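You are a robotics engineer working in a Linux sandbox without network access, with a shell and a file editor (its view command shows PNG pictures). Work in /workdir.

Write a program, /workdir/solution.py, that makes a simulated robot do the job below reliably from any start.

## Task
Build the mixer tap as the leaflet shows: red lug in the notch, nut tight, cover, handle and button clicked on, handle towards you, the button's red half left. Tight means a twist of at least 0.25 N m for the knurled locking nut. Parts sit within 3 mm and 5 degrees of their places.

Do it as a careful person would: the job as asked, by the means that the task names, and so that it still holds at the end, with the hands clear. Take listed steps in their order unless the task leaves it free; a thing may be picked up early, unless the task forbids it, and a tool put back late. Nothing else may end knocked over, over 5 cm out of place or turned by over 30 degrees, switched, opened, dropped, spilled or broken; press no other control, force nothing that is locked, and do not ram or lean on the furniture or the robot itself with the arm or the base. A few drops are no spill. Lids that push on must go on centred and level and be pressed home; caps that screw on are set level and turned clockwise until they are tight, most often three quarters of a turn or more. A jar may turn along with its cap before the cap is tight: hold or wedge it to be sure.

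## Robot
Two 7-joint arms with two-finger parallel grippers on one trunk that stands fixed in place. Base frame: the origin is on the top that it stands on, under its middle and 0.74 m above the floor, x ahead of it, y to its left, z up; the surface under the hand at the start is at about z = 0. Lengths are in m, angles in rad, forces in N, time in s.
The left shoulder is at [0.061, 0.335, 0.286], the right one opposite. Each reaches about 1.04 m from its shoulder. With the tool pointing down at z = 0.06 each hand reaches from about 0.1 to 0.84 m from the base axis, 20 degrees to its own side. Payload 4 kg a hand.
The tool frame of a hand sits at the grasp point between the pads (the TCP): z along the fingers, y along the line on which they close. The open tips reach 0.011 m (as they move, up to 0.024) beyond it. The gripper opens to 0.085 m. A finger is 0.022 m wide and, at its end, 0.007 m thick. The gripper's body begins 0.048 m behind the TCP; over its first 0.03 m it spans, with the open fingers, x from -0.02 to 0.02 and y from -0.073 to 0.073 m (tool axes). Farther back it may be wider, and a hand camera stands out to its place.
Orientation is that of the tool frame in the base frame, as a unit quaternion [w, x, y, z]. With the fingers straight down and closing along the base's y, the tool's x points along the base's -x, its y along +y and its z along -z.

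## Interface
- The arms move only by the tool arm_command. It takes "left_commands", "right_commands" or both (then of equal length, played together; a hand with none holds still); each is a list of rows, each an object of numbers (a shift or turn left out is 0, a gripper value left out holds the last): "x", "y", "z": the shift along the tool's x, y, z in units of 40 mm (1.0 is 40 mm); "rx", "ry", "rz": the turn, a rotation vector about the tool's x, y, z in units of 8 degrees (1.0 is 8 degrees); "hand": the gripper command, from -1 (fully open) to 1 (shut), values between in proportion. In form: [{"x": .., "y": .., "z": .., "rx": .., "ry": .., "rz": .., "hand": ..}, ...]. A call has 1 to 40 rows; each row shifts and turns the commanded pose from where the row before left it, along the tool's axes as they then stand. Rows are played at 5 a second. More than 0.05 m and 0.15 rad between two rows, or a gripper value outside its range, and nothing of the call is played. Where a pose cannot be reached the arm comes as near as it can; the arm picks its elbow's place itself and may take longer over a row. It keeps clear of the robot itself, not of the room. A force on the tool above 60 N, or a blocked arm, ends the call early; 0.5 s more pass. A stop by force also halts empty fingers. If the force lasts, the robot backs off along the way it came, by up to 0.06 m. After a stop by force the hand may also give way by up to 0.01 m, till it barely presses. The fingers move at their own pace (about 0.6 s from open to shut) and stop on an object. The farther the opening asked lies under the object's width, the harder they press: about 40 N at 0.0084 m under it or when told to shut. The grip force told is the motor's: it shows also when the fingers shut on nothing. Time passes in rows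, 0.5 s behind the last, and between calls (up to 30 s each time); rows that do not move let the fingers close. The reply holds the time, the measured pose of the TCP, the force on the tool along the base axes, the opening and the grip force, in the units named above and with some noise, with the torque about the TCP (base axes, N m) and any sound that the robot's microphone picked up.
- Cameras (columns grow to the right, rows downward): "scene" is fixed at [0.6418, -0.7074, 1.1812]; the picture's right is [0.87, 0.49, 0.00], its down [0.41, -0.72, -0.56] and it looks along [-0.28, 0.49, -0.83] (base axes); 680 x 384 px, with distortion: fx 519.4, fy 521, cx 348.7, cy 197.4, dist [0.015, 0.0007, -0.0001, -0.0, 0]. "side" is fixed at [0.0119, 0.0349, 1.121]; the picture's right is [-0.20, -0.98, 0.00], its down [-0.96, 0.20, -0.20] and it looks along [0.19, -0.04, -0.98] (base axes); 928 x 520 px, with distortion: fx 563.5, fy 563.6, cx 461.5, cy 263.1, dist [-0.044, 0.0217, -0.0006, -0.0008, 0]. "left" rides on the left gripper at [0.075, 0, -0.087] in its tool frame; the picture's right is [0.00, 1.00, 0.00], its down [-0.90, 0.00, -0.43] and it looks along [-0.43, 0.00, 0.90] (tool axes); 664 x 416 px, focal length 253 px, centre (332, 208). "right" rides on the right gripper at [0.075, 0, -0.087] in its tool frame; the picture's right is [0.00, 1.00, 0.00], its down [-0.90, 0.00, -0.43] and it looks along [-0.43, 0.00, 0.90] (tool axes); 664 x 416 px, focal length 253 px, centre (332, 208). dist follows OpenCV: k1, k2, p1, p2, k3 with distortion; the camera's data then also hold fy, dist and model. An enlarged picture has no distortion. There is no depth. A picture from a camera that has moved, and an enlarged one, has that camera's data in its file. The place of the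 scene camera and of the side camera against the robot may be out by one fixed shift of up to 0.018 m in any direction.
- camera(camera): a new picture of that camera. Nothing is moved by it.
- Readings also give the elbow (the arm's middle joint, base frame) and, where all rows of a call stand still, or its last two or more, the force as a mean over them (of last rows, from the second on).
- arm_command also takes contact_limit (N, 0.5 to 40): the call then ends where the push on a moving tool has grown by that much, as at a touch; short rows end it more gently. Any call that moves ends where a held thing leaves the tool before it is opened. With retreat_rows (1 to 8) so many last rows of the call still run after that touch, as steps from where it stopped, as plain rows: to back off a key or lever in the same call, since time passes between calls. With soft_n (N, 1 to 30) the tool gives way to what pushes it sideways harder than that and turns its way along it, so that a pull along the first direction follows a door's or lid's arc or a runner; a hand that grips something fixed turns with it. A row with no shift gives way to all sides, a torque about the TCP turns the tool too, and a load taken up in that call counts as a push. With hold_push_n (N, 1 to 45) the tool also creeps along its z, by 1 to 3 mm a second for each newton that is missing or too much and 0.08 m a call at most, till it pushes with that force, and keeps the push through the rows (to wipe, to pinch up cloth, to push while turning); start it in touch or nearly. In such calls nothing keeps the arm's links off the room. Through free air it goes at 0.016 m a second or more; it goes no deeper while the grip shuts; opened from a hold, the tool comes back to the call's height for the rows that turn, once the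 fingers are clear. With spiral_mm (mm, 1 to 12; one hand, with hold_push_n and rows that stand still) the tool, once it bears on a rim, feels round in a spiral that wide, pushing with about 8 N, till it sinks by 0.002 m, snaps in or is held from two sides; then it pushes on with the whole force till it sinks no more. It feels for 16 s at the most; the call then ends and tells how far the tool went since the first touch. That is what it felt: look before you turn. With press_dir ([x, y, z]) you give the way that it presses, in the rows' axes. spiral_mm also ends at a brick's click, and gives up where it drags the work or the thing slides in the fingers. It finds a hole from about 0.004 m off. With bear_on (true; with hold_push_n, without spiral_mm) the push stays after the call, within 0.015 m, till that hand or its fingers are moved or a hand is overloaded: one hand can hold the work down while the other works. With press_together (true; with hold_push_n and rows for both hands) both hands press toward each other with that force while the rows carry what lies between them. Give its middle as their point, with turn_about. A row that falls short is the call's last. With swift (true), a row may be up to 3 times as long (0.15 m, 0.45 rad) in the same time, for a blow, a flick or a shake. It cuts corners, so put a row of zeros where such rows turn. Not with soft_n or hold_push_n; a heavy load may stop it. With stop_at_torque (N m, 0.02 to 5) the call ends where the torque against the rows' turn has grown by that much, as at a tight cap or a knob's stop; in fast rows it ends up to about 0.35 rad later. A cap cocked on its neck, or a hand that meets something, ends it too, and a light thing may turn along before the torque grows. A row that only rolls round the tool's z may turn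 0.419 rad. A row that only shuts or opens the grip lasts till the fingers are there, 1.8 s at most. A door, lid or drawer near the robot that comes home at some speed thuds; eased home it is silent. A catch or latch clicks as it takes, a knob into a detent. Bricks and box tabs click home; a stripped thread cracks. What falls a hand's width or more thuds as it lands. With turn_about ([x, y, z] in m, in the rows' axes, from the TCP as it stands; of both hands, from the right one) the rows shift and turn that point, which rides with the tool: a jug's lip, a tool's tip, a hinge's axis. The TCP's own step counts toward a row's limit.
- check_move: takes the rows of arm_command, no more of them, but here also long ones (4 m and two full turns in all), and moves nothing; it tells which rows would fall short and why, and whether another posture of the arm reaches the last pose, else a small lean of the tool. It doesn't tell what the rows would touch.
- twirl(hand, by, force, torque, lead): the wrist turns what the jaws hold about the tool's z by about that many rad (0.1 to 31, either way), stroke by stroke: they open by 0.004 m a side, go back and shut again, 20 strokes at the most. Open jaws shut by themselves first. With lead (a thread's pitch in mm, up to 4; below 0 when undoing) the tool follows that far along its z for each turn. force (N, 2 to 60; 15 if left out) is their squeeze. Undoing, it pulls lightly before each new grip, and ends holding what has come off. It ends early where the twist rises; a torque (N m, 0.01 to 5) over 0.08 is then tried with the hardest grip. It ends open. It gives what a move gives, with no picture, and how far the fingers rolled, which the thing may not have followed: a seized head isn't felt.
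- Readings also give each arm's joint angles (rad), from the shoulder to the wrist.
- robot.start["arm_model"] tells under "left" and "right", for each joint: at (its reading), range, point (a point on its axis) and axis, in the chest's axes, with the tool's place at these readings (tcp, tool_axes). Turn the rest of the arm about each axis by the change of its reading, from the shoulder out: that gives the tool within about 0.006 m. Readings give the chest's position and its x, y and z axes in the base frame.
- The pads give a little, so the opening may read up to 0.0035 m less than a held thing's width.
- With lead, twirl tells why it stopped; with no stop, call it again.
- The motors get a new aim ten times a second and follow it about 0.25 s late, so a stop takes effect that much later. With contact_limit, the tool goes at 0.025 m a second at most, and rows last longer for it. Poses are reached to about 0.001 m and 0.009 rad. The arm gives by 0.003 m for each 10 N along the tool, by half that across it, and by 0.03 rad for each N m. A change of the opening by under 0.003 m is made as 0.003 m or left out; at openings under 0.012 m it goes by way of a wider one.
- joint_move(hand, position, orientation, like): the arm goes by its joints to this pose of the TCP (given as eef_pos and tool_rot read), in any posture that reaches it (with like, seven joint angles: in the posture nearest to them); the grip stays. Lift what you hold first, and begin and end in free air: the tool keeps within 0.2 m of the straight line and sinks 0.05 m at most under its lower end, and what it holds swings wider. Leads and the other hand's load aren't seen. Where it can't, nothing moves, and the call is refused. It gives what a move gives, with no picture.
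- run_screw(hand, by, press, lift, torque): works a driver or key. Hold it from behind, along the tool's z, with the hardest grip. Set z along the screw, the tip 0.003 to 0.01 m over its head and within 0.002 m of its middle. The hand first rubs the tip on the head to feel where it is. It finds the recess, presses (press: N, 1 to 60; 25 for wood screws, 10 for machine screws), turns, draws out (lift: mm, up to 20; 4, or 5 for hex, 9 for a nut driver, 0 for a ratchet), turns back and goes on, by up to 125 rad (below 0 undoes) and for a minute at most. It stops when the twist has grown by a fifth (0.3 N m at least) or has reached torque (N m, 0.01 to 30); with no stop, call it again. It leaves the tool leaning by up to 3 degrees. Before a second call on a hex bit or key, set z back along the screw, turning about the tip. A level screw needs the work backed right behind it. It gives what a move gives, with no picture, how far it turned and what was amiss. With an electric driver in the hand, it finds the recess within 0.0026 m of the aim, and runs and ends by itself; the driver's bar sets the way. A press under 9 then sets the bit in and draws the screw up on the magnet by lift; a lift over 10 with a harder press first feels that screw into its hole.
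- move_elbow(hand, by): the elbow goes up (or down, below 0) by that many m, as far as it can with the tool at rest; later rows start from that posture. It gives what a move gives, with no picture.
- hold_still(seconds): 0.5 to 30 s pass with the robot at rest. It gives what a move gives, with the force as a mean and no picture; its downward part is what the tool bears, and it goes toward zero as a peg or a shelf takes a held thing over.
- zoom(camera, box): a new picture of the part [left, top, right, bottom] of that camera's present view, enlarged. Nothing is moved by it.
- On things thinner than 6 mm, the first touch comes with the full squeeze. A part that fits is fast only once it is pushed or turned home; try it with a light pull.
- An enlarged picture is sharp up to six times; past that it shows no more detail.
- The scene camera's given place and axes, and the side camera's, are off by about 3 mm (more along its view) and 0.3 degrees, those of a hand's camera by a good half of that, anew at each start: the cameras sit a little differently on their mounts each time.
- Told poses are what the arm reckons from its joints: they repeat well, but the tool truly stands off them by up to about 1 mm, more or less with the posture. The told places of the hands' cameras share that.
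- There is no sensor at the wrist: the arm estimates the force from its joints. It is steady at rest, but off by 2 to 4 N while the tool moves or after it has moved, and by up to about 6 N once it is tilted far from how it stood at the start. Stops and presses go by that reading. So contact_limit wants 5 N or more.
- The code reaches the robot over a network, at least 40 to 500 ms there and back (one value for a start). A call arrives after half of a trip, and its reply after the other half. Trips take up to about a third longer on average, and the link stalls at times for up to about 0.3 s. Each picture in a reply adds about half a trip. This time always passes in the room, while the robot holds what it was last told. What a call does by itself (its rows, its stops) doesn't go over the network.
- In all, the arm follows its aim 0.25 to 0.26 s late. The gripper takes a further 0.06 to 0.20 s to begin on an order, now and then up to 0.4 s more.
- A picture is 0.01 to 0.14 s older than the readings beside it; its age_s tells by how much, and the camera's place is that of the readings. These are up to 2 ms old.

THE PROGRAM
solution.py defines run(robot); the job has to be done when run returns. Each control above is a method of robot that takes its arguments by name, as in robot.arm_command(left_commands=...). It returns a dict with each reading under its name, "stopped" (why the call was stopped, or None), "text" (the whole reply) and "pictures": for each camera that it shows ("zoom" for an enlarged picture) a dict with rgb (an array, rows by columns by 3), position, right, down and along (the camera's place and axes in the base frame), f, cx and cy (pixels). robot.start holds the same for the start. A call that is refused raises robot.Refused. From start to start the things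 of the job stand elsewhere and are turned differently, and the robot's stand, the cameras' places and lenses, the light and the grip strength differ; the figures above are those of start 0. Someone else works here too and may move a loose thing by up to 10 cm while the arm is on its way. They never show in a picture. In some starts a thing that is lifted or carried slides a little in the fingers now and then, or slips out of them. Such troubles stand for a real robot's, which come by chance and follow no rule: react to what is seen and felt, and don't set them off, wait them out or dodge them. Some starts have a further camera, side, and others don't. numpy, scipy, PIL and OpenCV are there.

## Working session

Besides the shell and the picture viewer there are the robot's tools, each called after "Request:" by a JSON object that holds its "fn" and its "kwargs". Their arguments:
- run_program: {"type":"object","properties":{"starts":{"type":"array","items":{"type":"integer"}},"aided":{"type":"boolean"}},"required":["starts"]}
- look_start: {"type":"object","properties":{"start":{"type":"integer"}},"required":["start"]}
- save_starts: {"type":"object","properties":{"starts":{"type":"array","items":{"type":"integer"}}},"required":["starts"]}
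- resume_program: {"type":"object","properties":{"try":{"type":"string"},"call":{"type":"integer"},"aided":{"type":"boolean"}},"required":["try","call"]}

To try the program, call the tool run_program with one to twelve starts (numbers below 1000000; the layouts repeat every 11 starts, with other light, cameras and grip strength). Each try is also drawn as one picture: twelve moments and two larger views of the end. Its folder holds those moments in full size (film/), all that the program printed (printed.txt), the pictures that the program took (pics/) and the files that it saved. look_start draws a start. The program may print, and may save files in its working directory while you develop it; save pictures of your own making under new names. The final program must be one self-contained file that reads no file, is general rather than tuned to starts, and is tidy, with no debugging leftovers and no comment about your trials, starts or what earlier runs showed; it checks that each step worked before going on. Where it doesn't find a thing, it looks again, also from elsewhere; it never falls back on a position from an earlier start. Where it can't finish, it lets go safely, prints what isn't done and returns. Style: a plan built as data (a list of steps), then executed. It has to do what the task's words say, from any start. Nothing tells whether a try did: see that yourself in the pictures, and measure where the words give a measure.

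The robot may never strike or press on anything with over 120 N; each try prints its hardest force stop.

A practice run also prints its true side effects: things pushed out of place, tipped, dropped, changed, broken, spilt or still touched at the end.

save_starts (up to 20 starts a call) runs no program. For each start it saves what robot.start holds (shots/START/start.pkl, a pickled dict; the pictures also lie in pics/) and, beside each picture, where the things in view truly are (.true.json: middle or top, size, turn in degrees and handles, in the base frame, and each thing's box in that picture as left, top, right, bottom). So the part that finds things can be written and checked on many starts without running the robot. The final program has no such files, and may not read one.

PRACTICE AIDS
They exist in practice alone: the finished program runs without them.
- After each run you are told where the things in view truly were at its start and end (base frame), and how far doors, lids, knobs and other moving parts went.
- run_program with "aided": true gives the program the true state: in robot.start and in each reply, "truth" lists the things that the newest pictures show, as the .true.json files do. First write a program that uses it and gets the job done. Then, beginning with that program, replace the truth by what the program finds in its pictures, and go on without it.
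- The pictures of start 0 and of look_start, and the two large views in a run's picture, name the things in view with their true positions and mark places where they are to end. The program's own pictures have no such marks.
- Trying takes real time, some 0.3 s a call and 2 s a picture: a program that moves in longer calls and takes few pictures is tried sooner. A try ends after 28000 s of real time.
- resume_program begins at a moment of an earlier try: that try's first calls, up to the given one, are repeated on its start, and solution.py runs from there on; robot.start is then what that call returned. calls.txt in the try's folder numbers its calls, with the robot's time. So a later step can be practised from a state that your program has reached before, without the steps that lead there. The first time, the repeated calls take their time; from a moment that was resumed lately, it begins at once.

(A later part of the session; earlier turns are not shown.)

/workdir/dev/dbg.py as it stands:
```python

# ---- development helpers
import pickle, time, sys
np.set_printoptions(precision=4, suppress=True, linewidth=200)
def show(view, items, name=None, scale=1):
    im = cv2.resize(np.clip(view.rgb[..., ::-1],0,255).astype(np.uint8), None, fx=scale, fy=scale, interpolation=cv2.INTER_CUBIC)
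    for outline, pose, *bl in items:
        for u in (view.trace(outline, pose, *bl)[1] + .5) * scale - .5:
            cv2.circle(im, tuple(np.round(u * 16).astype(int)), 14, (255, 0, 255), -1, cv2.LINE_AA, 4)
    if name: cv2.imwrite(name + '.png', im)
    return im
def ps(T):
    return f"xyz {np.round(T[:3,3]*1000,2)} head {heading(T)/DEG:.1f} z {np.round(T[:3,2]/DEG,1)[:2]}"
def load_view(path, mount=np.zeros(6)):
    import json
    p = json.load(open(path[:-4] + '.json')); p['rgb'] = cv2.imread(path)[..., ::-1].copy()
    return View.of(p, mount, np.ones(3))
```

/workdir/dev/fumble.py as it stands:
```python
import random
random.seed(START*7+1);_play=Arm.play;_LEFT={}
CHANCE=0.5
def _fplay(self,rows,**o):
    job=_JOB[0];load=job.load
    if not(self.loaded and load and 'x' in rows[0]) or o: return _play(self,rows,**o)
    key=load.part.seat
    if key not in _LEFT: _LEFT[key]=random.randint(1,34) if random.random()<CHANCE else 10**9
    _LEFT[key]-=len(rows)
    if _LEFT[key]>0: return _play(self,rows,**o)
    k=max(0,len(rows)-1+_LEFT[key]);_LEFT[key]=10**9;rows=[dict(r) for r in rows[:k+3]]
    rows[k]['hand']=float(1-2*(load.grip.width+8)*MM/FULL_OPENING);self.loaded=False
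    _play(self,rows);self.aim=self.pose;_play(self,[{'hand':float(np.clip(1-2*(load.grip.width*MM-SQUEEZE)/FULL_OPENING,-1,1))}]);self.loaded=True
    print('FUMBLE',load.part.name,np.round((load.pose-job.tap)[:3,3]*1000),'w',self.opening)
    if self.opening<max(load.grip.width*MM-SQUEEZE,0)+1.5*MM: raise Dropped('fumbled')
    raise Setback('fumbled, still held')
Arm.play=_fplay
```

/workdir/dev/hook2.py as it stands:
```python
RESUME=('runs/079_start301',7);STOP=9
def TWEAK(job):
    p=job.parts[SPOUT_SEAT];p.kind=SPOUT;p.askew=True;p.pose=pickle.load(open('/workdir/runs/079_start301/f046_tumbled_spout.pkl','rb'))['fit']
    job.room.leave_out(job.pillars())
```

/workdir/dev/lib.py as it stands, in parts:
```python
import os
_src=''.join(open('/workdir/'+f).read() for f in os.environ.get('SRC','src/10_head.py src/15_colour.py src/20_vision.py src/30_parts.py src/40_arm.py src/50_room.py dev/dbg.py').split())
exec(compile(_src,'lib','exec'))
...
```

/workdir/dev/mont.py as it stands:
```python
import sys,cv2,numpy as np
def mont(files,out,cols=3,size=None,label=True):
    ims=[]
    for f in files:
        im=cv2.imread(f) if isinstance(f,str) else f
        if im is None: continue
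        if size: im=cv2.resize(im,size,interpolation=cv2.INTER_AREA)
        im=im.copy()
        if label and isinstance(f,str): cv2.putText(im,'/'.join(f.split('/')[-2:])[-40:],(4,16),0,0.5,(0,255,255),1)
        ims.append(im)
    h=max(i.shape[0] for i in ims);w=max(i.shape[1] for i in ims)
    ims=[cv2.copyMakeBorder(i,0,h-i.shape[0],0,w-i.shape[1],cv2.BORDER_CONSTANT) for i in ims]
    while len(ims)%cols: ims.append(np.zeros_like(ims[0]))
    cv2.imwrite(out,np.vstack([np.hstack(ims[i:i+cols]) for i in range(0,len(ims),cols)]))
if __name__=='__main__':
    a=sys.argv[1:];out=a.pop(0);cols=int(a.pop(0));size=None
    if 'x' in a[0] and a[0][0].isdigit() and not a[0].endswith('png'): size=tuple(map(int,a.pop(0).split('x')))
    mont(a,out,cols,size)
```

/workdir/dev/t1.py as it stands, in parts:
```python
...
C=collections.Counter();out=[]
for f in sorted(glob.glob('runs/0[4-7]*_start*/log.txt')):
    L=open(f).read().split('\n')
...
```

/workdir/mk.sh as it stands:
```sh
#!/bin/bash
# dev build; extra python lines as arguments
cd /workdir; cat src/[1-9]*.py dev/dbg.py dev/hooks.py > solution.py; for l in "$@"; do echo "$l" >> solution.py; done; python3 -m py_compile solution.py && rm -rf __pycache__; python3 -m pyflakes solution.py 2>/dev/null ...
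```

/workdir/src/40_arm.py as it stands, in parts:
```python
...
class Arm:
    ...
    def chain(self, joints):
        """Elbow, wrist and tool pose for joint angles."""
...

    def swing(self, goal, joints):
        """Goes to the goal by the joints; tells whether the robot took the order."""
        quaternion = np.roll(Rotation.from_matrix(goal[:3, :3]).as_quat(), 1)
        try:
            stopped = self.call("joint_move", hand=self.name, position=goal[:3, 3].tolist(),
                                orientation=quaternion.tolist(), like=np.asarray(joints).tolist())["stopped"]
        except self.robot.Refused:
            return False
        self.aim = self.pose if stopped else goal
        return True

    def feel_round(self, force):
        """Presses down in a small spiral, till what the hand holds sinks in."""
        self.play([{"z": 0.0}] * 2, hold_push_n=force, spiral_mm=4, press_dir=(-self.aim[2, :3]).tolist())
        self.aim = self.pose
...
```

```bash
cd /workdir && grep -c "REFUSED" runs/07[2-9]_*/log.txt | tr '\n' ' ' | sed 's/runs\///g; s/\/log.txt//g'; echo; grep -h REFUSED runs/07[2-9]_*/log.txt | sort | uniq -c; grep -B3 -A3 "REFUSED" runs/078_*/log.txt | cut -c1-170 | head -60
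```

```text
072_start102:0 072_start103:0 072_start104:0 072_start105:0 072_start106:0 072_start107:0 072_start108:0 072_start109:0 072_start110:0 074_start111:0 074_start121:0 074_start122:0 074_start128:0 074_start139:0 076_start200:0 076_start201:0 076_start202:0 076_start203:0 076_start204:1 076_start205:0 076_start206:0 076_start207:0 076_start208:0 077_start208:0 078_start209:0 078_start210:0 078_start211:0 078_start212:0 078_start213:0 078_start214:0 078_start215:0 078_start216:0 078_start217:0 079_start300:0 079_start301:0 079_start302:21 079_start303:0 079_start304:2 079_start305:0 
     24     REFUSED joint_move it found no way there; nothing moved
```

```bash
cd /workdir && grep -B4 -A2 "REFUSED" runs/079_start302/log.txt | cut -c1-170 | uniq -c | head -50; grep -B3 -A2 "REFUSED" runs/076_start204/log.txt | cut -c1-170
```

```text
      1    #619 t1369 l arm_c1 [-0.73] p[  59.7 -178.7   36.8] F[-1.3  1.  -0.8] w74.1 head pan, tilt: [0.124, 1.157]
      1    #620 t1371 l arm_c6  p[ 109.2 -178.3   45.2] F[-1.7 -0.6 -3.2] w74.1 head pan, tilt: [0.124, 1.157]
      1    #621 t1374 l arm_c10  p[ 114.9 -168.3  288.7] F[-1.4 -0.1 -2.4] w74.1 head pan, tilt: [0.124, 1.157]
      1    #622 t1379 r joint0  p[ 190.3 -439.3  369.7] F[-0.3 -0.3  2.4] w85.3 head pan, tilt: [0.124, 1.157]
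      1     REFUSED joint_move it found no way there; nothing moved
      1    #625 t1384 l joint0  p[210.2  70.2 370.5] F[-1.4  0.5  0.5] w74.1 head pan, tilt: [0.124, 1.157]
      1    #627 t1388 r joint0  p[  56.1 -178.4  359.9] F[ 1.4 -0.5  2.6] w85.3 head pan, tilt: [0.124, 1.157]
      1 --
      1    #656 t1469 l arm_c5  p[ -11.9 -193.5   59.7] F[-1.6 -0.2 -0.8] w55.8 head pan, tilt: [0.124, 1.157]
      1   set down at tilt 60 from 179
      1    #657 t1472 l arm_c10  p[ -20.3 -178.9  289.2] F[-1.7 -0.8 -0.3] w55.8 head pan, tilt: [0.124, 1.157]
      1    #658 t1474 r joint0  p[ 144.7 -477.4  370. ] F[ 0.  -0.8  1.7] w85.3 head pan, tilt: [0.124, 1.157]
      2     REFUSED joint_move it found no way there; nothing moved
      1    #663 t1478 r joint0  p[ 342.6 -432.4  370. ] F[-1.2 -0.4  1.1] w85.3 head pan, tilt: [0.124, 1.157]
      6     REFUSED joint_move it found no way there; nothing moved
      1    #676 t1495 r joint0  p[  30.9 -497.7  370.2] F[0.1 0.  2.4] w85.3 head pan, tilt: [0.124, 1.157]
      1     REFUSED joint_move it found no way there; nothing moved
      1    #679 t1499 r joint0  p[ 190.1 -438.7  370.1] F[-0.6 -0.5  2.8] w85.3 head pan, tilt: [0.124, 1.157]
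      2     REFUSED joint_move it found no way there; nothing moved
      1    #684 t1505 r joint0  p[  99.9 -556.3  370.3] F[-0.3 -0.9  1.4] w85.3 head pan, tilt: [0.124, 1.157]
      4     REFUSED joint_move it found no way there; nothing moved
      1    #693 t1514 r joint0  p[ 174.6 -528.9  369.9] F[-0.3 -0.9  1.9] w85.3 head pan, tilt: [0.124, 1.157]
      2     REFUSED joint_move it found no way there; nothing moved
      1    #698 t1526 r joint0  p[  30.2 -497.3  370.4] F[1.  0.3 2.1] w85.3 head pan, tilt: [0.124, 1.157]
      1     REFUSED joint_move it found no way there; nothing moved
      1    #701 t1530 r joint0  p[ 190.  -439.   370.2] F[ 0.  -2.2  2.5] w85.3 head pan, tilt: [0.124, 1.157]
      1     REFUSED joint_move it found no way there; nothing moved
      1    #704 t1534 r joint0  p[  30.7 -496.9  369.6] F[ 0.1 -0.1  1.4] w85.3 head pan, tilt: [0.124, 1.157]
      1     REFUSED joint_move it found no way there; nothing moved
      1    #708 t1545 l joint0  p[ 280.3 -461.4  289.6] F[-5.3 -0.7 -1.1] w55.8 head pan, tilt: [0.124, 1.157]
      1   take left cost 3.54 yaw -90 lean 80 swivel 0.00
  odd spots [[174.0, 177.0], [200.0, -12.0]]
   #94 t146 r arm_c9  p[146.8 185.4 247.1] F[ 3.3  1.5 -2.1] w16.9 right hand out of reach, approached as far as the arm can: row 8 (row 8: the arm would meet the other a
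   #95 t147 r arm_c2  p[146.8 185.2 246.6] F[ 3.2  1.6 -1.9] w16.9 right hand out of reach, approached as far as the arm can: row 1 (row 1: the arm would meet the other a
    REFUSED joint_move it found no way there; nothing moved
   #97 t152 l joint0  p[144.1 477.  369.7] F[-0.3  0.6  0.2] w85.3 
   #99 t162 r joint0  p[174.2 177.9 289.9] F[ 2.3 -0.4  0.9] w16.9 
```

```bash
cd /workdir && python3 - <<'EOF'
def sub(f,a,b):
    s=open(f).read();assert s.count(a)==1,(f,a,s.count(a));open(f,'w').write(s.replace(a,b))
sub('src/40_arm.py','''    def swing(self, goal, joints):
        """Goes to the goal by the joints; tells whether the robot took the order."""
''','''    def swing(self, goal, joints, may_halt=True):
        """Goes to the goal by the joints, with a load in two halves if need be; tells whether it got there."""
''')
sub('src/40_arm.py','''        except self.robot.Refused:
            return False
        self.aim = self.pose if stopped else goal
        return True
''','''        except self.robot.Refused:
            middle = (self.joints + joints) / 2
            halt = self.chain(middle)[2]
            return (self.loaded and may_halt and halt[2, 3] > min(self.aim[2, 3], goal[2, 3]) - 0.04
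                    and self.swing(halt, middle, may_halt=False) and self.swing(goal, joints, may_halt=False))
        self.aim = self.pose if stopped else goal
        return not stopped
''')
EOF
python3 dev/lint.py; ./mk.sh "$(cat dev/hook2.py)"
```

```text
unused def run
2147 lines
```

Request:
{"fn": "resume_program", "kwargs": {"try": "079_start301", "call": 271}}

```text
start 301: the program ran to its end; ended at 768 s after 91 calls; force stops 0; side effects: none; picture: runs/082_start301/film.png
truly, at the start (base frame, m): base gasket middle [0.201, 0.278, 0.016], turned -93.0 degrees; slide ring middle [0.195, 0.192, 0.016], turned -93.0 degrees; swivel spout middle [0.263, -0.058, 0.037], turned -156.0 degrees; slide ring middle [0.19, 0.106, 0.016], turned -93.0 degrees; valve cartridge middle [0.248, 0.391, 0.036], turned 154.0 degrees; knurled locking nut middle [0.403, 0.224, 0.008], turned 101.0 degrees; dome cover middle [0.354, -0.421, 0.012], turned 2.0 degrees; tap handle middle [0.21, -0.241, 0.017], turned 87.0 degrees; hot and cold button middle [0.285, -0.325, 0.006], turned -10.0 degrees; mixer tap leaflet middle [0.51, -0.047, 0.133], turned -86.0 degrees; tap carton middle [0.58, 0.42, 0.035], turned -86.0 degrees; ring rest middle [0.195, 0.192, 0.007], turned -93.0 degrees
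truly, at the end (base frame, m): base gasket middle [0.206, -0.05, 0.032], turned -27.0 degrees; plinth ring middle [0.205, -0.05, 0.041], turned -149.0 degrees; slide ring middle [0.205, -0.05, 0.049], turned -107.0 degrees; swivel spout middle [0.127, -0.05, 0.086], turned -90.0 degrees; slide ring middle [0.205, -0.05, 0.105], turned -76.0 degrees; valve cartridge middle [0.248, 0.391, 0.036], turned 154.0 degrees; knurled locking nut middle [0.403, 0.224, 0.008], turned 101.0 degrees; dome cover middle [0.354, -0.421, 0.012], turned 2.0 degrees; tap handle middle [0.21, -0.241, 0.017], turned 87.0 degrees; hot and cold button middle [0.285, -0.325, 0.006], turned -10.0 degrees; ring rest middle [0.197, 0.194, 0.007], turned -94.0 degrees; mixer tap leaflet middle [0.51, -0.047, 0.133], turned -86.0 degrees; prop block middle [0.175, -0.373, 0.017], turned -90.0 degrees
The tap is built.
```

```bash
cd /workdir && ./mk.sh "$(cat dev/fumble.py)"; cat dev/sum.sh; df -h /workdir | tail -1
```

```text
#!/bin/bash
# per-run summary of retries and refusals
for r in /workdir/runs/$1_start*; do echo "$(basename $r) checks $(grep -c CHECK $r/log.txt) refused $(grep -c REFUSED $r/log.txt) tumbled $(grep -c '_tumbled' $r/log.txt) maxcost $(grep -o 'cost [0-9.]*' $r/log.txt | cut -d' ' -f2 | sort -n | tail -1) maxF $(grep -vE 'contact_limit|twirl|hold_push' $r/log.txt | grep -o 'F\[[^]]*\]' | tr -d 'F[]' | awk '{f=sqrt($1*$1+$2*$2+$3*$3); if(f>m)m=f} END{printf "%.0f",m}')"; done
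/dev/vda        252G   26G   56G  32% /
```

Request:
{"fn": "run_program", "kwargs": {"starts": [306,307,308,309,310,311]}}

```text
start 306: the program ran to its end; ended at 1288 s after 637 calls; force stops 0; side effects: none; picture: runs/083_start306/film.png
truly, at the start (base frame, m): base gasket middle [0.17, 0.272, 0.016], turned -77.0 degrees; plinth ring middle [0.115, -0.091, 0.007], turned -124.0 degrees; slide ring middle [0.189, 0.188, 0.016], turned -77.0 degrees; swivel spout middle [0.222, -0.285, 0.025], turned 15.0 degrees; slide ring middle [0.208, 0.104, 0.016], turned -77.0 degrees; valve cartridge middle [0.107, 0.022, 0.036], turned -150.0 degrees; knurled locking nut middle [0.317, 0.183, 0.008], turned 71.0 degrees; dome cover middle [0.411, -0.333, 0.012], turned -119.0 degrees; tap handle middle [0.312, -0.291, 0.017], turned 2.0 degrees; hot and cold button middle [0.367, -0.241, 0.006], turned -15.0 degrees; mixer tap leaflet middle [0.503, -0.03, 0.133], turned -87.0 degrees; tap carton middle [0.63, 0.37, 0.035], turned -86.0 degrees
truly, at the end (base frame, m): base gasket middle [0.255, -0.1, 0.032], turned -51.0 degrees; plinth ring middle [0.255, -0.1, 0.041], turned 109.0 degrees; slide ring middle [0.254, -0.1, 0.105], turned -98.0 degrees; swivel spout middle [0.177, -0.098, 0.087], turned -92.0 degrees; slide ring middle [0.256, -0.1, 0.049], turned -66.0 degrees; valve cartridge middle [0.254, -0.1, 0.116], turned -90.0 degrees; knurled locking nut middle [0.255, -0.1, 0.115], turned 12.0 degrees; dome cover middle [0.255, -0.1, 0.12], turned -123.0 degrees; tap handle middle [0.221, -0.1, 0.153], turned -90.0 degrees; hot and cold button middle [0.256, -0.1, 0.164], turned -90.0 degrees; mixer tap leaflet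 middle [0.503, -0.03, 0.133], turned -87.0 degrees; ring rest middle [0.189, 0.188, 0.007], turned -76.0 degrees; prop block middle [0.225, -0.423, 0.017], turned -90.0 degrees
FUMBLE plinth ring [  1.  -1. 135.] w 0.046
plinth ring on the gasket: fumbled
plinth ring on the gasket: the plinth ring isn't to be seen on the tap
FUMBLE nut [ 44. 209.  85.] w 0.038
nut tight: fumbled
FUMBLE dome cover [ 155. -232.   35.] w 0.0455
dome cover clicked on: fumbled
FUMBLE handle [  57. -159.   35.] w 0.0285
handle clicked on, towards the robot: fumbled
The tap is built.

start 307: the program ran to its end; ended at 1296 s after 636 calls; force stops 0; side effects: none; picture: runs/083_start307/film.png
truly, at the start (base frame, m): base gasket middle [0.255, 0.562, 0.016], turned -59.0 degrees; plinth ring middle [0.407, 0.288, 0.007], turned 74.0 degrees; slide ring middle [0.3, 0.489, 0.016], turned -59.0 degrees; swivel spout middle [0.195, 0.16, 0.036], turned 25.0 degrees; slide ring middle [0.345, 0.416, 0.016], turned -59.0 degrees; valve cartridge middle [0.074, 0.448, 0.036], turned -72.0 degrees; knurled locking nut middle [0.051, 0.224, 0.008], turned 114.0 degrees; dome cover middle [0.289, 0.01, 0.012], turned 171.0 degrees; tap handle middle [0.391, 0.168, 0.017], turned 129.0 degrees; hot and cold button middle [0.419, 0.073, 0.006], turned -150.0 degrees; ring rest middle [0.3, 0.489, 0.007], turned -59.0 degrees; tap carton middle [0.63, 0.67, 0.035], turned -86.0 degrees; prop block middle [0.225, -0.123, 0.017], turned -90.0 degrees; mixer tap leaflet middle [0.566, 0.233, 0.133], turned -91.0 degrees
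truly, at the end (base frame, m): base gasket middle [0.255, 0.2, 0.032], turned -107.0 degrees; plinth ring middle [0.255, 0.2, 0.041], turned 75.0 degrees; slide ring middle [0.254, 0.2, 0.105], turned 146.0 degrees; swivel spout middle [0.177, 0.2, 0.086], turned -90.0 degrees; slide ring middle [0.255, 0.2, 0.049], turned -31.0 degrees; valve cartridge middle [0.254, 0.2, 0.116], turned -89.0 degrees; knurled locking nut middle [0.255, 0.2, 0.115], turned -38.0 degrees; dome cover middle [0.255, 0.2, 0.12], turned 142.0 degrees; tap handle middle [0.221, 0.2, 0.153], turned -89.0 degrees; hot and cold button middle [0.256, 0.2, 0.164], turned -90.0 degrees; mixer tap leaflet middle [0.566, 0.233, 0.133], turned -91.0 degrees; ring rest middle [0.296, 0.488, 0.007], turned -60.0 degrees; prop block middle [0.225, -0.123, 0.017], turned -90.0 degrees
FUMBLE gasket [ -2.   0. 176.] w 0.0
gasket on the body: fumbled
gasket on the body: the gasket isn't to be seen on the tap
FUMBLE plinth ring [153.  88.  21.] w 0.0464
plinth ring on the gasket: fumbled
FUMBLE nut [-195.    8.   88.] w 0.0374
room made for the spout: fumbled
FUMBLE handle [ 26. -12. 169.] w 0.0281
handle clicked on, towards the robot: fumbled
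The tap is built.

start 308: the program ran to its end; ended at 1433 s after 642 calls; force stops 0; side effects: none; picture: runs/083_start308/film.png
truly, at the start (base frame, m): base gasket middle [0.299, 0.277, 0.016], turned -103.0 degrees; plinth ring middle [0.454, 0.182, 0.007], turned -124.0 degrees; slide ring middle [0.281, 0.193, 0.016], turned -103.0 degrees; swivel spout middle [0.135, -0.094, 0.025], turned 175.0 degrees; slide ring middle [0.262, 0.109, 0.016], turned -103.0 degrees; valve cartridge middle [0.385, -0.094, 0.036], turned 128.0 degrees; knurled locking nut middle [0.179, 0.221, 0.008], turned -7.0 degrees; dome cover middle [0.334, -0.371, 0.012], turned 140.0 degrees; tap handle middle [0.205, -0.274, 0.017], turned 72.0 degrees; hot and cold button middle [0.342, -0.294, 0.006], turned -140.0 degrees; ring rest middle [0.281, 0.193, 0.007], turned -103.0 degrees; mixer tap leaflet middle [0.596, -0.151, 0.133], turned -97.0 degrees; tap carton middle [0.63, 0.37, 0.035], turned -86.0 degrees
truly, at the end (base frame, m): base gasket middle [0.255, -0.101, 0.032], turned -43.0 degrees; plinth ring middle [0.256, -0.1, 0.041], turned 145.0 degrees; slide ring middle [0.255, -0.1, 0.049], turned -75.0 degrees; swivel spout middle [0.177, -0.101, 0.087], turned -90.0 degrees; slide ring middle [0.254, -0.1, 0.105], turned 180.0 degrees; valve cartridge middle [0.253, -0.1, 0.116], turned -90.0 degrees; knurled locking nut middle [0.255, -0.1, 0.115], turned -101.0 degrees; dome cover middle [0.255, -0.1, 0.12], turned -147.0 degrees; tap handle middle [0.22, -0.101, 0.153], turned -89.0 degrees; hot and cold button middle [0.255, -0.1, 0.164], turned -90.0 degrees; prop block middle [0.225, -0.423, 0.017], turned -90.0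 degrees; mixer tap leaflet middle [0.596, -0.151, 0.133], turned -97.0 degrees; ring rest middle [0.28, 0.192, 0.007], turned -102.0 degrees
spout on: the part slipped out of the fingers
FUMBLE slide ring [  5. 168.  98.] w 0.0407
upper slide ring on: fumbled
FUMBLE dome cover [ -0.   1. 168.] w 0.046
dome cover clicked on: fumbled
dome cover clicked on: the dome cover sits 6 mm high and 0 degrees round
dome cover clicked on: the dome cover sits 6 mm high and 0 degrees round
FUMBLE handle [-11. -23. 170.] w 0.0284
handle clicked on, towards the robot: fumbled
The tap is built.

start 309: the program ran to its end; ended at 2679 s after 1070 calls; force stops 0; side effects: none; picture: runs/083_start309/film.png
truly, at the start (base frame, m): base gasket middle [0.168, 0.331, 0.016], turned -85.0 degrees; plinth ring middle [0.076, 0.201, 0.007], turned -134.0 degrees; slide ring middle [0.175, 0.245, 0.016], turned -85.0 degrees; swivel spout middle [0.372, -0.063, 0.025], turned -178.0 degrees; slide ring middle [0.183, 0.16, 0.016], turned -85.0 degrees; valve cartridge middle [0.252, 0.268, 0.036], turned -156.0 degrees; knurled locking nut middle [0.305, 0.115, 0.008], turned -144.0 degrees; dome cover middle [0.295, -0.397, 0.012], turned -138.0 degrees; tap handle middle [0.18, -0.289, 0.017], turned 110.0 degrees; hot and cold button middle [0.416, -0.338, 0.006], turned -84.0 degrees; tap carton middle [0.58, 0.42, 0.035], turned -86.0 degrees; mixer tap leaflet middle [0.543, -0.056, 0.133], turned -98.0 degrees
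truly, at the end (base frame, m): base gasket middle [0.205, -0.05, 0.032], turned -131.0 degrees; plinth ring middle [0.205, -0.05, 0.041], turned 137.0 degrees; slide ring middle [0.205, -0.049, 0.05], turned 3.0 degrees; swivel spout middle [0.127, -0.052, 0.086], turned -89.0 degrees; slide ring middle [0.204, -0.05, 0.105], turned -117.0 degrees; valve cartridge middle [0.204, -0.05, 0.116], turned -90.0 degrees; knurled locking nut middle [0.205, -0.05, 0.115], turned -107.0 degrees; dome cover middle [0.205, -0.05, 0.12], turned -63.0 degrees; tap handle middle [0.171, -0.051, 0.153], turned -89.0 degrees; hot and cold button middle [0.206, -0.05, 0.164], turned -90.0 degrees; mixer tap leaflet middle [0.543, -0.056, 0.133], turned -98.0 degrees; ring rest middle [0.18, 0.25, 0.007], turned -84.0 degrees; prop block middle [0.175, -0.373, 0.017], turned -90.0 degrees
FUMBLE gasket [-24. 254.  84.] w 0.0
gasket on the body: fumbled
FUMBLE plinth ring [-128.  253.   27.] w 0.046
plinth ring on the gasket: fumbled
FUMBLE slide ring [ -8. 115. 117.] w 0.0399
upper slide ring on: fumbled
FUMBLE nut [ 34.  56. 168.] w 0.0376
nut tight: fumbled
FUMBLE handle [ -31. -131.  127.] w 0.0281
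handle clicked on, towards the robot: fumbled
handle clicked on, towards the robot: the handle isn't to be seen on the tap
The tap is built.

start 310: the program ran to its end; ended at 858 s after 440 calls; force stops 0; side effects: none; picture: runs/083_start310/film.png
truly, at the start (base frame, m): base gasket middle [0.237, 0.341, 0.016], turned -94.0 degrees; plinth ring middle [0.321, 0.293, 0.007], turned -143.0 degrees; slide ring middle [0.231, 0.255, 0.016], turned -94.0 degrees; swivel spout middle [0.105, -0.189, 0.025], turned -102.0 degrees; slide ring middle [0.224, 0.17, 0.016], turned -94.0 degrees; valve cartridge middle [0.136, -0.012, 0.036], turned -70.0 degrees; knurled locking nut middle [0.013, 0.151, 0.008], turned -5.0 degrees; dome cover middle [0.329, -0.289, 0.012], turned 167.0 degrees; tap handle middle [0.337, -0.177, 0.017], turned 97.0 degrees; hot and cold button middle [0.4, -0.307, 0.006], turned 163.0 degrees; mixer tap leaflet middle [0.518, 0.094, 0.133], turned -85.0 degrees; tap carton middle [0.63, 0.47, 0.035], turned -86.0 degrees; ring rest middle [0.231, 0.255, 0.007], turned -94.0 degrees
truly, at the end (base frame, m): base gasket middle [0.255, 0.0, 0.032], turned -58.0 degrees; plinth ring middle [0.255, 0.0, 0.041], turned -110.0 degrees; slide ring middle [0.256, 0.0, 0.049], turned -73.0 degrees; swivel spout middle [0.177, 0.0, 0.086], turned -90.0 degrees; slide ring middle [0.255, 0.0, 0.105], turned -118.0 degrees; valve cartridge middle [0.254, 0.0, 0.116], turned -90.0 degrees; knurled locking nut middle [0.255, 0.0, 0.115], turned -90.0 degrees; dome cover middle [0.255, 0.0, 0.12], turned 137.0 degrees; tap handle middle [0.221, 0.001, 0.153], turned -91.0 degrees; hot and cold button middle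 [0.255, 0.0, 0.164], turned -90.0 degrees; mixer tap leaflet middle [0.518, 0.094, 0.133], turned -85.0 degrees; ring rest middle [0.231, 0.256, 0.007], turned -94.0 degrees; prop block middle [0.225, -0.323, 0.017], turned -90.0 degrees
FUMBLE spout [ -56. -164.   95.] w 0.0409
spout on: fumbled
The tap is built.

start 311: the program ran to its end; ended at 1413 s after 609 calls; force stops 0; side effects: mt prop was pushed out of place; picture: runs/083_start311/film.png
truly, at the start (base frame, m): base gasket middle [0.138, 0.23, 0.016], turned -74.0 degrees; plinth ring middle [0.397, 0.176, 0.007], turned -11.0 degrees; slide ring middle [0.163, 0.148, 0.016], turned -74.0 degrees; swivel spout middle [0.17, -0.101, 0.036], turned 37.0 degrees; slide ring middle [0.187, 0.065, 0.016], turned -74.0 degrees; valve cartridge middle [0.366, -0.124, 0.036], turned 90.0 degrees; knurled locking nut middle [0.433, 0.277, 0.008], turned 148.0 degrees; dome cover middle [0.416, -0.37, 0.012], turned -163.0 degrees; tap handle middle [0.293, -0.286, 0.017], turned -90.0 degrees; hot and cold button middle [0.393, -0.281, 0.006], turned 3.0 degrees; mixer tap leaflet middle [0.572, -0.181, 0.133], turned -91.0 degrees; tap carton middle [0.63, 0.37, 0.035], turned -86.0 degrees
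truly, at the end (base frame, m): base gasket middle [0.255, -0.1, 0.032], turned -43.0 degrees; plinth ring middle [0.255, -0.1, 0.041], turned -9.0 degrees; slide ring middle [0.255, -0.1, 0.105], turned -61.0 degrees; swivel spout middle [0.177, -0.1, 0.086], turned -90.0 degrees; slide ring middle [0.256, -0.1, 0.049], turned 86.0 degrees; valve cartridge middle [0.254, -0.1, 0.116], turned -90.0 degrees; knurled locking nut middle [0.255, -0.1, 0.115], turned 135.0 degrees; dome cover middle [0.255, -0.1, 0.12], turned -143.0 degrees; tap handle middle [0.221, -0.099, 0.153], turned -91.0 degrees; hot and cold button middle [0.255, -0.1, 0.164], turned -91.0 degrees; mixer tap leaflet middle [0.572, -0.181, 0.133], turned -91.0 degrees; ring rest middle [0.163, 0.147, 0.007], turned -72.0 degrees
FUMBLE slide ring [-26.  65. 134.] w 0.04
lower slide ring on: fumbled
FUMBLE spout [-85.  39. 126.] w 0.0403
spout on: fumbled
FUMBLE dome cover [ 162. -270.   34.] w 0.0455
dome cover clicked on: fumbled
FUMBLE handle [ 23. -62. 169.] w 0.0285
handle clicked on, towards the robot: fumbled
FUMBLE button [  0.  -0. 183.] w 0.007
button clicked on, red half left: fumbled
The tap is built.
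```

```bash
cd /workdir && sed -n '/=== 12/,$p' runs/083_start311/log.txt | grep -v "_lying\|arm_c13" | cut -c1-170 | head -120; ls runs/083_start311/film
```

```text
=== 12 dome cover clicked on (call 336, t 774, real 913)
   #338 t779 r joint0  p[ 415.4 -371.3  289.6] F[0.5 0.2 1.2] w85.1 
  take right cost 0.35 yaw -135 lean 0 swivel -0.00
   #340 t780 r arm_c1 [-0.73] p[ 415.3 -371.2  289.9] F[0.5 0.2 1.1] w74.4 
   #341 t782 r arm_c6  p[ 415.3 -371.    91.7] F[ 0.7  0.5 -0.2] w74.4 
   #343 t784 r arm_c3  p[ 416.4 -370.4   47.4] F[1.7 0.2 1.1] w74.4 
    f067_still_dome q 0.97 d [ 0.1  0.1 -0.1]
   #345 t787 r arm_c7 {'contact_limit': 6} p[ 415.9 -371.2   21.3] F[1.  0.  0.3] w74.4 
   #346 t788 r arm_c1 [-0.07] p[ 416.  -370.9   22.5] F[1.3 0.  1. ] w55.5 
   #347 t791 r arm_c5 [-0.54] p[ 416.2 -370.2   56.8] F[1.6 0.4 0.9] w65.5 
   #348 t792 r arm_c1 [-0.07] p[ 416.1 -370.2   56.6] F[1.6 0.5 0.9] w45.5 
!! FUMBLE dome cover [ 162. -270.   34.] w 0.0455
!! dome cover clicked on: fumbled
   #349 t793 r arm_c1 [-0.73] p[ 416.1 -370.2   56.6] F[1.6 0.4 0.9] w73.6 
   #350 t796 r arm_c10  p[ 415.6 -370.6  290.5] F[1.4 0.4 0.8] w73.6 
   #352 t802 r joint0  p[ 416.8 -370.3  359.6] F[ 1.  -0.4  0.3] w73.6 
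  take right cost 0.11 yaw -42 lean 0 swivel -0.00
   #354 t804 r arm_c1 [-1.0] p[ 416.8 -370.3  359.5] F[ 1.1 -0.4  0.3] w85.1 
  odd spots [[419.0, -373.0], [476.0, -338.0]]
   #363 t818 r joint0  p[ 368.4 -374.8  290.4] F[ 2.   0.9 -0.3] w85.1 
  take right cost -1.06 yaw 140 lean 0 swivel -0.00
   #365 t820 r arm_c6  p[ 367.8 -374.2   99.2] F[1.6 0.7 0.6] w85.1 
    f068_tumbled_dome q 0.70 spot [ 418. -374.   -0.] xyz [ 418. -374.    0.] tilt 0 72s
  supported True
  examine 0.98 
   #371 t861 r arm_c8  p[ 368.  -374.6  289.3] F[ 1.8 -0.1  0.2] w85.1 
   #373 t866 r joint0  p[ 417.8 -373.3  290. ] F[ 0.4  0.1 -0.5] w85.1 
  take right cost 0.45 yaw 140 lean 0 swivel -0.00
   #375 t867 r arm_c1 [-0.73] p[ 417.7 -373.3  289.7] F[ 0.4  0.1 -0.4] w74.4 
   #376 t869 r arm_c6  p[ 417.4 -373.    92.3] F[0.9 0.1 0.7] w74.4 
   #378 t871 r arm_c3  p[ 418.  -373.4   48.2] F[1.9 1.4 0.2] w74.4 
    f073_still_dome q 0.97 d [ 0.1  0.  -0.1]
   #380 t873 r arm_c7 {'contact_limit': 6} p[ 418.4 -373.2   22.1] F[ 0.6  0.1 -0.2] w74.4 
   #381 t875 r arm_c1 [-0.07] p[ 418.3 -373.2   22.1] F[ 0.7  0.1 -0.1] w57.0 
   #382 t876 r arm_c5  p[ 417.9 -373.4   57.3] F[0.3 0.2 0.2] w57.0 
   #383 t878 l arm_c4  p[253.4 -99.7 290.4] F[ 0.9 -0.1 -1.6] w85.1 
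   #384 t881 l joint0  p[289.7 137.5 370. ] F[-0.5  0.5 -1.5] w85.1 
   #386 t885 r arm_c17  p[255.1 -99.6 191.4] F[ 2.7 -0.4 -0.4] w57.0 
  carried, tcp z 0.191 yaw 165 lean 0
   #387 t886 r arm_c1  p[256.1 -99.8 174.4] F[ 0.5 -0.4 -0.1] w57.0 
    f074_gripped_dome q 0.83 xyz [ 255.92 -100.1   151.77] head -180.0 z [-0.1  0.2] | d [ 0.1  0.2 -0.4] 0.3deg
   #389 t888 r arm_c1  p[ 255.8 -100.6  162.5] F[1.7 0.2 0.4] w57.0 
   #390 t892 r arm_c17 {'contact_limit': 7} p[ 256.  -100.1  131.2] F[ 1.5 -0.7  0.4] w57.0 stopped in row 17 (right hand): TOUCH
  lower to 106.0 -> 108.7
   #391 t894 r arm_c1 [-0.73] p[ 256.  -100.1  131.2] F[ 1.6 -0.4 -0.5] w74.0 
   #392 t895 r arm_c3  p[ 255.8 -100.5  182.8] F[ 1.3  0.  -0.5] w74.0 
    f075_seated_dome q 0.84 xyz [ 255.39 -100.33  109.09] head 180.0 z [ 0.1 -0.1] | d [-0.6  0.1  1.2] 0.1deg
  inspect dome cover 1.2 mm 0.0 deg
   #394 t897 r arm_c5  p[ 255.8 -100.8  289.9] F[ 1.7  0.5 -0.2] w74.0 
   #396 t899 r joint0  p[ 255.6 -100.5  289.7] F[2.1 0.1 0.5] w74.0 
  take right cost 0.03 yaw 180 lean 0 swivel -0.00
   #398 t901 r arm_c1 [0.2] p[ 255.6 -100.5  289.7] F[2.  0.2 0.4] w34.0 
   #399 t903 r arm_c4  p[ 256.1 -100.3  181.6] F[ 0.1 -0.1  0.3] w34.0 
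   #400 t904 r arm_c1  p[ 255.9 -100.8  161.5] F[0.8 1.2 0.2] w34.0 
   #401 t909 r arm_c26 {'contact_limit': 38} p[ 256.9 -100.1  155.4] F[ 1.  -0.2  5. ] w31.1 heard: snap stopped in row 24 (right hand): TOUCH
   #402 t911 r arm_c2  p[ 255.5 -100.6  181.6] F[ 1.4  0.8 -0.1] w34.4 
   #403 t912 r arm_c1 [-1.0] p[ 255.5 -100.6  181.5] F[ 1.4  0.8 -0.1] w85.1 
    f076_seated_dome q 0.81 xyz [ 255.89 -100.37  107.68] head 180.0 z [-0. -0.] | d [-0.1  0.1 -0.2] 0.0deg
  inspect dome cover -0.2 mm 0.0 deg
=== 13 handle clicked on, towards the robot (call 404, t 912, real 1067)
   #405 t915 r arm_c5  p[ 254.9 -100.6  289.4] F[ 1.2  1.1 -0.4] w85.1 
   #406 t919 r joint0  p[ 144.3 -477.4  370.1] F[ 1.6  0.5 -0.6] w85.1 
   #408 t923 l joint0  p[ 315.3 -280.2  289.9] F[-0.3  0.3 -2.7] w85.1 
  take left cost 0.78 yaw -30 lean 10 swivel 0.00
   #410 t925 l arm_c1 [-0.32] p[ 315.4 -280.2  290. ] F[-0.3  0.3 -2.8] w56.2 
   #411 t926 l arm_c6  p[ 315.4 -280.6   97.7] F[-0.4 -0.5 -0.9] w56.2 
   #413 t928 l arm_c3  p[ 318.7 -282.6   56.6] F[ 0.6  1.  -0.7] w56.2 
   #414 t929 l arm_c1  p[ 318.6 -282.1   55.3] F[-1.   2.2 -1.1] w56.2 
    f078_still_handle q 0.70 d [-0.6  0.4 -2.1]
   #416 t932 l arm_c8 {'contact_limit': 6} p[ 322.9 -284.5   28.1] F[ 0.   0.5 -1. ] w56.2 
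   #417 t934 l arm_c1 [0.34] p[ 322.9 -284.5   28.1] F[ 0.2  0.8 -0.7] w39.6 
   #418 t935 l arm_c5  p[ 322.1 -284.6   63.3] F[ 0.5  0.5 -2.7] w39.6 
   #420 t939 l arm_c12 [-0.13] p[ 274.2 -160.1  197.6] F[ 1.1 -0.2 -1.4] w48.5 heard: thud
   #421 t940 l arm_c1 [0.34] p[ 274.  -159.8  197.4] F[ 0.3 -0.1 -1.6] w28.5 
!! FUMBLE handle [ 23. -62. 169.] w 0.0285
!! handle clicked on, towards the robot: fumbled
   #422 t941 l arm_c1 [-0.32] p[ 274.1 -159.8  197.4] F[ 0.4 -0.1 -1.7] w56.2 
   #423 t943 l arm_c4  p[ 274.  -160.3  290.1] F[-0.9  0.7 -1.2] w56.2 
   #425 t945 l joint0  p[ 277.7 -161.8  360. ] F[-0.1  0.4 -1.9] w56.2 
  take left cost 0.07 yaw -30 lean 0 swivel 0.00
   #427 t947 l arm_c1 [-1.0] p[ 277.7 -161.6  360. ] F[-0.1  0.3 -1.9] w85.1 
  odd spots [[209.0, -157.0], [189.0, -394.0]]
   #436 t970 l joint0  p[ 209.1 -156.9  290. ] F[ 1.7 -0.5 -1.4] w85.1 
  take left cost -0.76 yaw 80 lean 0 swivel 0.00
   #438 t971 l arm_c3  p[ 208.8 -156.4  190.7] F[-1.1 -0.8 -1.5] w85.1 
    f079_tumbled_handle q 0.29 spot [ 209. -157.    0.] xyz [ 217. -154.   20.] tilt 91 158s
  examine 0.00 askew
   #445 t1020 r joint0  p[ 239.3 -394.7  289.9] F[0.7 1.4 0.8] w85.1 
  take right cost 0.76 yaw 140 lean 0 swivel -0.00
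   #447 t1022 r arm_c3  p[ 238.7 -394.6  190.4] F[0.5 0.5 0.2] w85.1 
    f080_tumbled_handle q 0.55 spot [ 189. -394.    0.] xyz [ 192. -405.   20.] tilt 89 219s
  supported True
  examine 0.55 askew
   #453 t1062 r arm_c4  p[ 238.7 -394.   290.4] F[ 1.5  1.  -0.7] w85.1 
   #454 t1063 l arm_c4  p[ 209.5 -156.   290.1] F[-0.8 -0.5 -2. ] w85.1 
   #455 t1067 l joint0  p[175.  131.  370.1] F[-0.5 -1.1  0.2] w85.1 
   #457 t1070 r joint0  p[ 277.1 -161.4  359.9] F[ 0.7 -0.4  0.2] w85.1 
  take right cost 0.04 yaw 150 lean 0 swivel -0.00
  odd spots [[192.0, -396.0], [169.0, -341.0]]
   #467 t1091 r joint0  p[ 242.6 -395.4  290.3] F[ 1.3  1.4 -0.2] w85.1 
  take right cost 0.42 yaw 110 lean 0 swivel -0.00
   #469 t1092 r arm_c3  p[ 242.4 -395.1  189.9] F[ 1.   1.7 -0.4] w85.1 
    f084_tumbled_handle q 0.59 spot [ 192. -396.    0.] xyz [ 191. -405.   20.] tilt 92 190s
  supported True
  examine 0.59 askew
   #475 t1132 r arm_c4  p[ 242.5 -395.7  290.1] F[ 0.7  0.3 -0.7] w85.1 
   #477 t1137 r joint0  p[ 248.3 -395.7  290.2] F[ 1.6 -0.5  1.3] w85.1 
  take right cost 2.87 yaw 52 lean 34 swivel -0.00
   #479 t1138 r arm_c1 [-0.32] p[ 248.2 -395.7  290.3] F[ 1.6 -0.5  1.2] w56.2 
   #480 t1140 r arm_c6  p[ 247.7 -395.1   93. ] F[ 0.8 -1.1 -0.1] w56.2 
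   #481 t1141 r arm_c2  p[ 233.9 -396.8   72.6] F[ 1.5 -0.5  0.6] w56.2 
   #482 t1144 r arm_c12 {'contact_limit': 6} p[ 209.  -398.1   35.8] F[2.  0.  1.4] w56.2 
   #483 t1146 r arm_c1 [0.34] p[ 209.3 -397.6   38.7] F[3.4 0.6 9.5] w40.0 
   #484 t1148 r arm_c5  p[ 208.7 -397.7   70.8] F[ 0.7  0.7 -0.5] w40.0 
  set down at tilt 0 from 91
   #486 t1153 r arm_c17  p[ 244.8 -394.   103.4] F[0.1 2.5 0.3] w40.0 
  carried, tcp z 0.103 yaw 75 lean 65
   #487 t1155 r arm_c3  p[ 244.5 -394.4   44.8] F[1.5 2.3 2.8] w40.0 
   #488 t1156 r arm_c14 {'contact_limit': 6} p[ 244.4 -394.6   44.3] F[-0.2  2.   3.6] w40.0 stopped in row 3 (right hand): TOUCH
   #489 t1157 r arm_c1 [-0.32] p[ 244.6 -394.4   45.2] F[-0.2  1.4  4.2] w55.9 
00_0s.png
01_64s.png
02_98s.png
03_146s.png
04_184s.png
05_256s.png
06_355s.png
07_524s.png
08_696s.png
09_1020s.png
10_1229s.png
11_1413s.png
```

View /workdir/runs/083_start311/film.png

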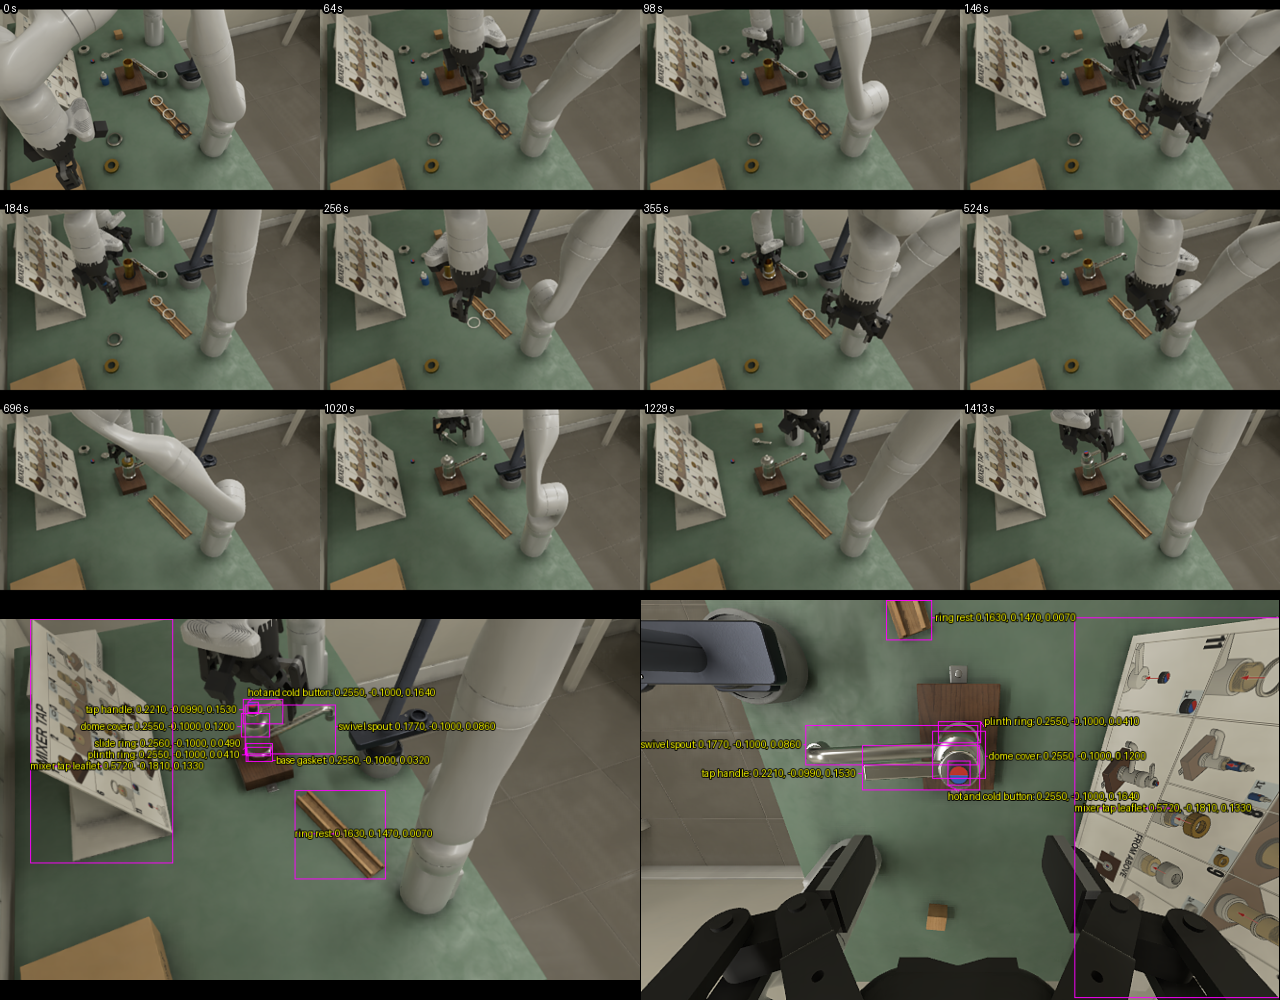

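```bash
cd /workdir && sed -n '/#489 /,$p' runs/083_start311/log.txt | grep -v "_lying\|arm_c13" | cut -c1-170 | head -30; ls runs/083_start311/ | grep "tumbled_handle.jpg\|mosaic" | tr '\n' ' '; python3 dev/mont.py my/m.png 1 $(ls runs/083_start311/f08*tumbled_handle.jpg | head -3)
```

```text
   #489 t1157 r arm_c1 [-0.32] p[ 244.6 -394.4   45.2] F[-0.2  1.4  4.2] w55.9 
   #490 t1159 r arm_c5  p[ 232.7 -438.1   65.3] F[-0.2  3.   1.1] w55.9 
   #491 t1162 r arm_c9  p[ 232.9 -442.7  289.1] F[ 1.   2.5 -0.3] w55.9 
   #493 t1172 r joint0  p[ 250.9 -375.6  360. ] F[ 1.9  0.4 -0.2] w55.9 
  take right cost 0.21 yaw -56 lean 0 swivel -0.00
   #495 t1174 r arm_c1 [-1.0] p[ 250.9 -375.6  359.9] F[ 1.8  0.4 -0.3] w85.1 
  odd spots [[246.0, -377.0], [469.0, -352.0]]
   #504 t1187 r joint0  p[ 350.9 -381.2  289.7] F[1.3 0.1 1. ] w85.1 
  take right cost -0.37 yaw 140 lean 0 swivel -0.00
   #506 t1189 r arm_c6  p[ 350.6 -380.9   99.8] F[1.  1.7 0.8] w85.1 
    f088_tumbled_handle q 0.38 spot [ 251. -381.    0.] xyz [ 250. -380.    0.] tilt 1 104s
  examine 0.00 askew
   #512 t1230 r arm_c8  p[ 351.3 -380.8  289.4] F[ 1.1  0.  -0.4] w85.1 
   #514 t1241 r joint0  p[ 345.9 -377.4  290.1] F[1.5 0.1 0.3] w85.1 
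  take right cost -0.13 yaw 110 lean 0 swivel -0.00
   #516 t1244 r arm_c6  p[ 345.8 -377.3   99.5] F[1.6 1.2 1.5] w85.1 
    f089_tumbled_handle q 0.59 spot [ 246. -377.    0.] xyz [ 250. -380.    0.] tilt 1 94s
  supported True
  examine 0.72 
   #522 t1284 r arm_c8  p[ 345.7 -377.3  289.5] F[1.7 1.  1.3] w85.1 
   #523 t1292 r joint0  p[  89.7 -497.4  370.1] F[1.2 0.1 0.7] w85.1 
   #525 t1296 l joint0  p[ 237.1 -343.7  289.8] F[ 1.4  0.2 -1.4] w85.1 
  take left cost 1.32 yaw -59 lean 10 swivel 0.00
   #527 t1298 l arm_c1 [-0.32] p[ 237.1 -343.6  289.7] F[ 1.1  0.5 -1.8] w56.2 
   #528 t1300 l arm_c6  p[ 242.6 -366.9   97.1] F[ 0.   0.  -1.6] w56.2 
   #530 t1302 l arm_c3  p[ 243.9 -372.5   55.6] F[ 0.3  0.7 -0.7] w56.2 
    f094_still_handle q 0.64 d [-0.2  0.1 -0.8]
   #532 t1305 l arm_c8 {'contact_limit': 6} p[ 246.5 -375.9   26.8] F[ 0.2 -1.5 -0.9] w56.2 
   #533 t1306 l arm_c1 [0.34] p[ 246.4 -375.8   27.3] F[ 0.7 -1.7 -0.6] w40.0 
   #534 t1308 l arm_c5  p[ 245.9 -376.1   62.4] F[-1.1 -1.4 -1.9] w40.0 
f079_tumbled_handle.jpg f080_tumbled_handle.jpg f084_tumbled_handle.jpg f088_tumbled_handle.jpg f089_tumbled_handle.jpg mosaic153.jpg mosaic215.jpg mosaic361.jpg mosaic434.jpg mosaic465.jpg mosaic502.jpg 
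```

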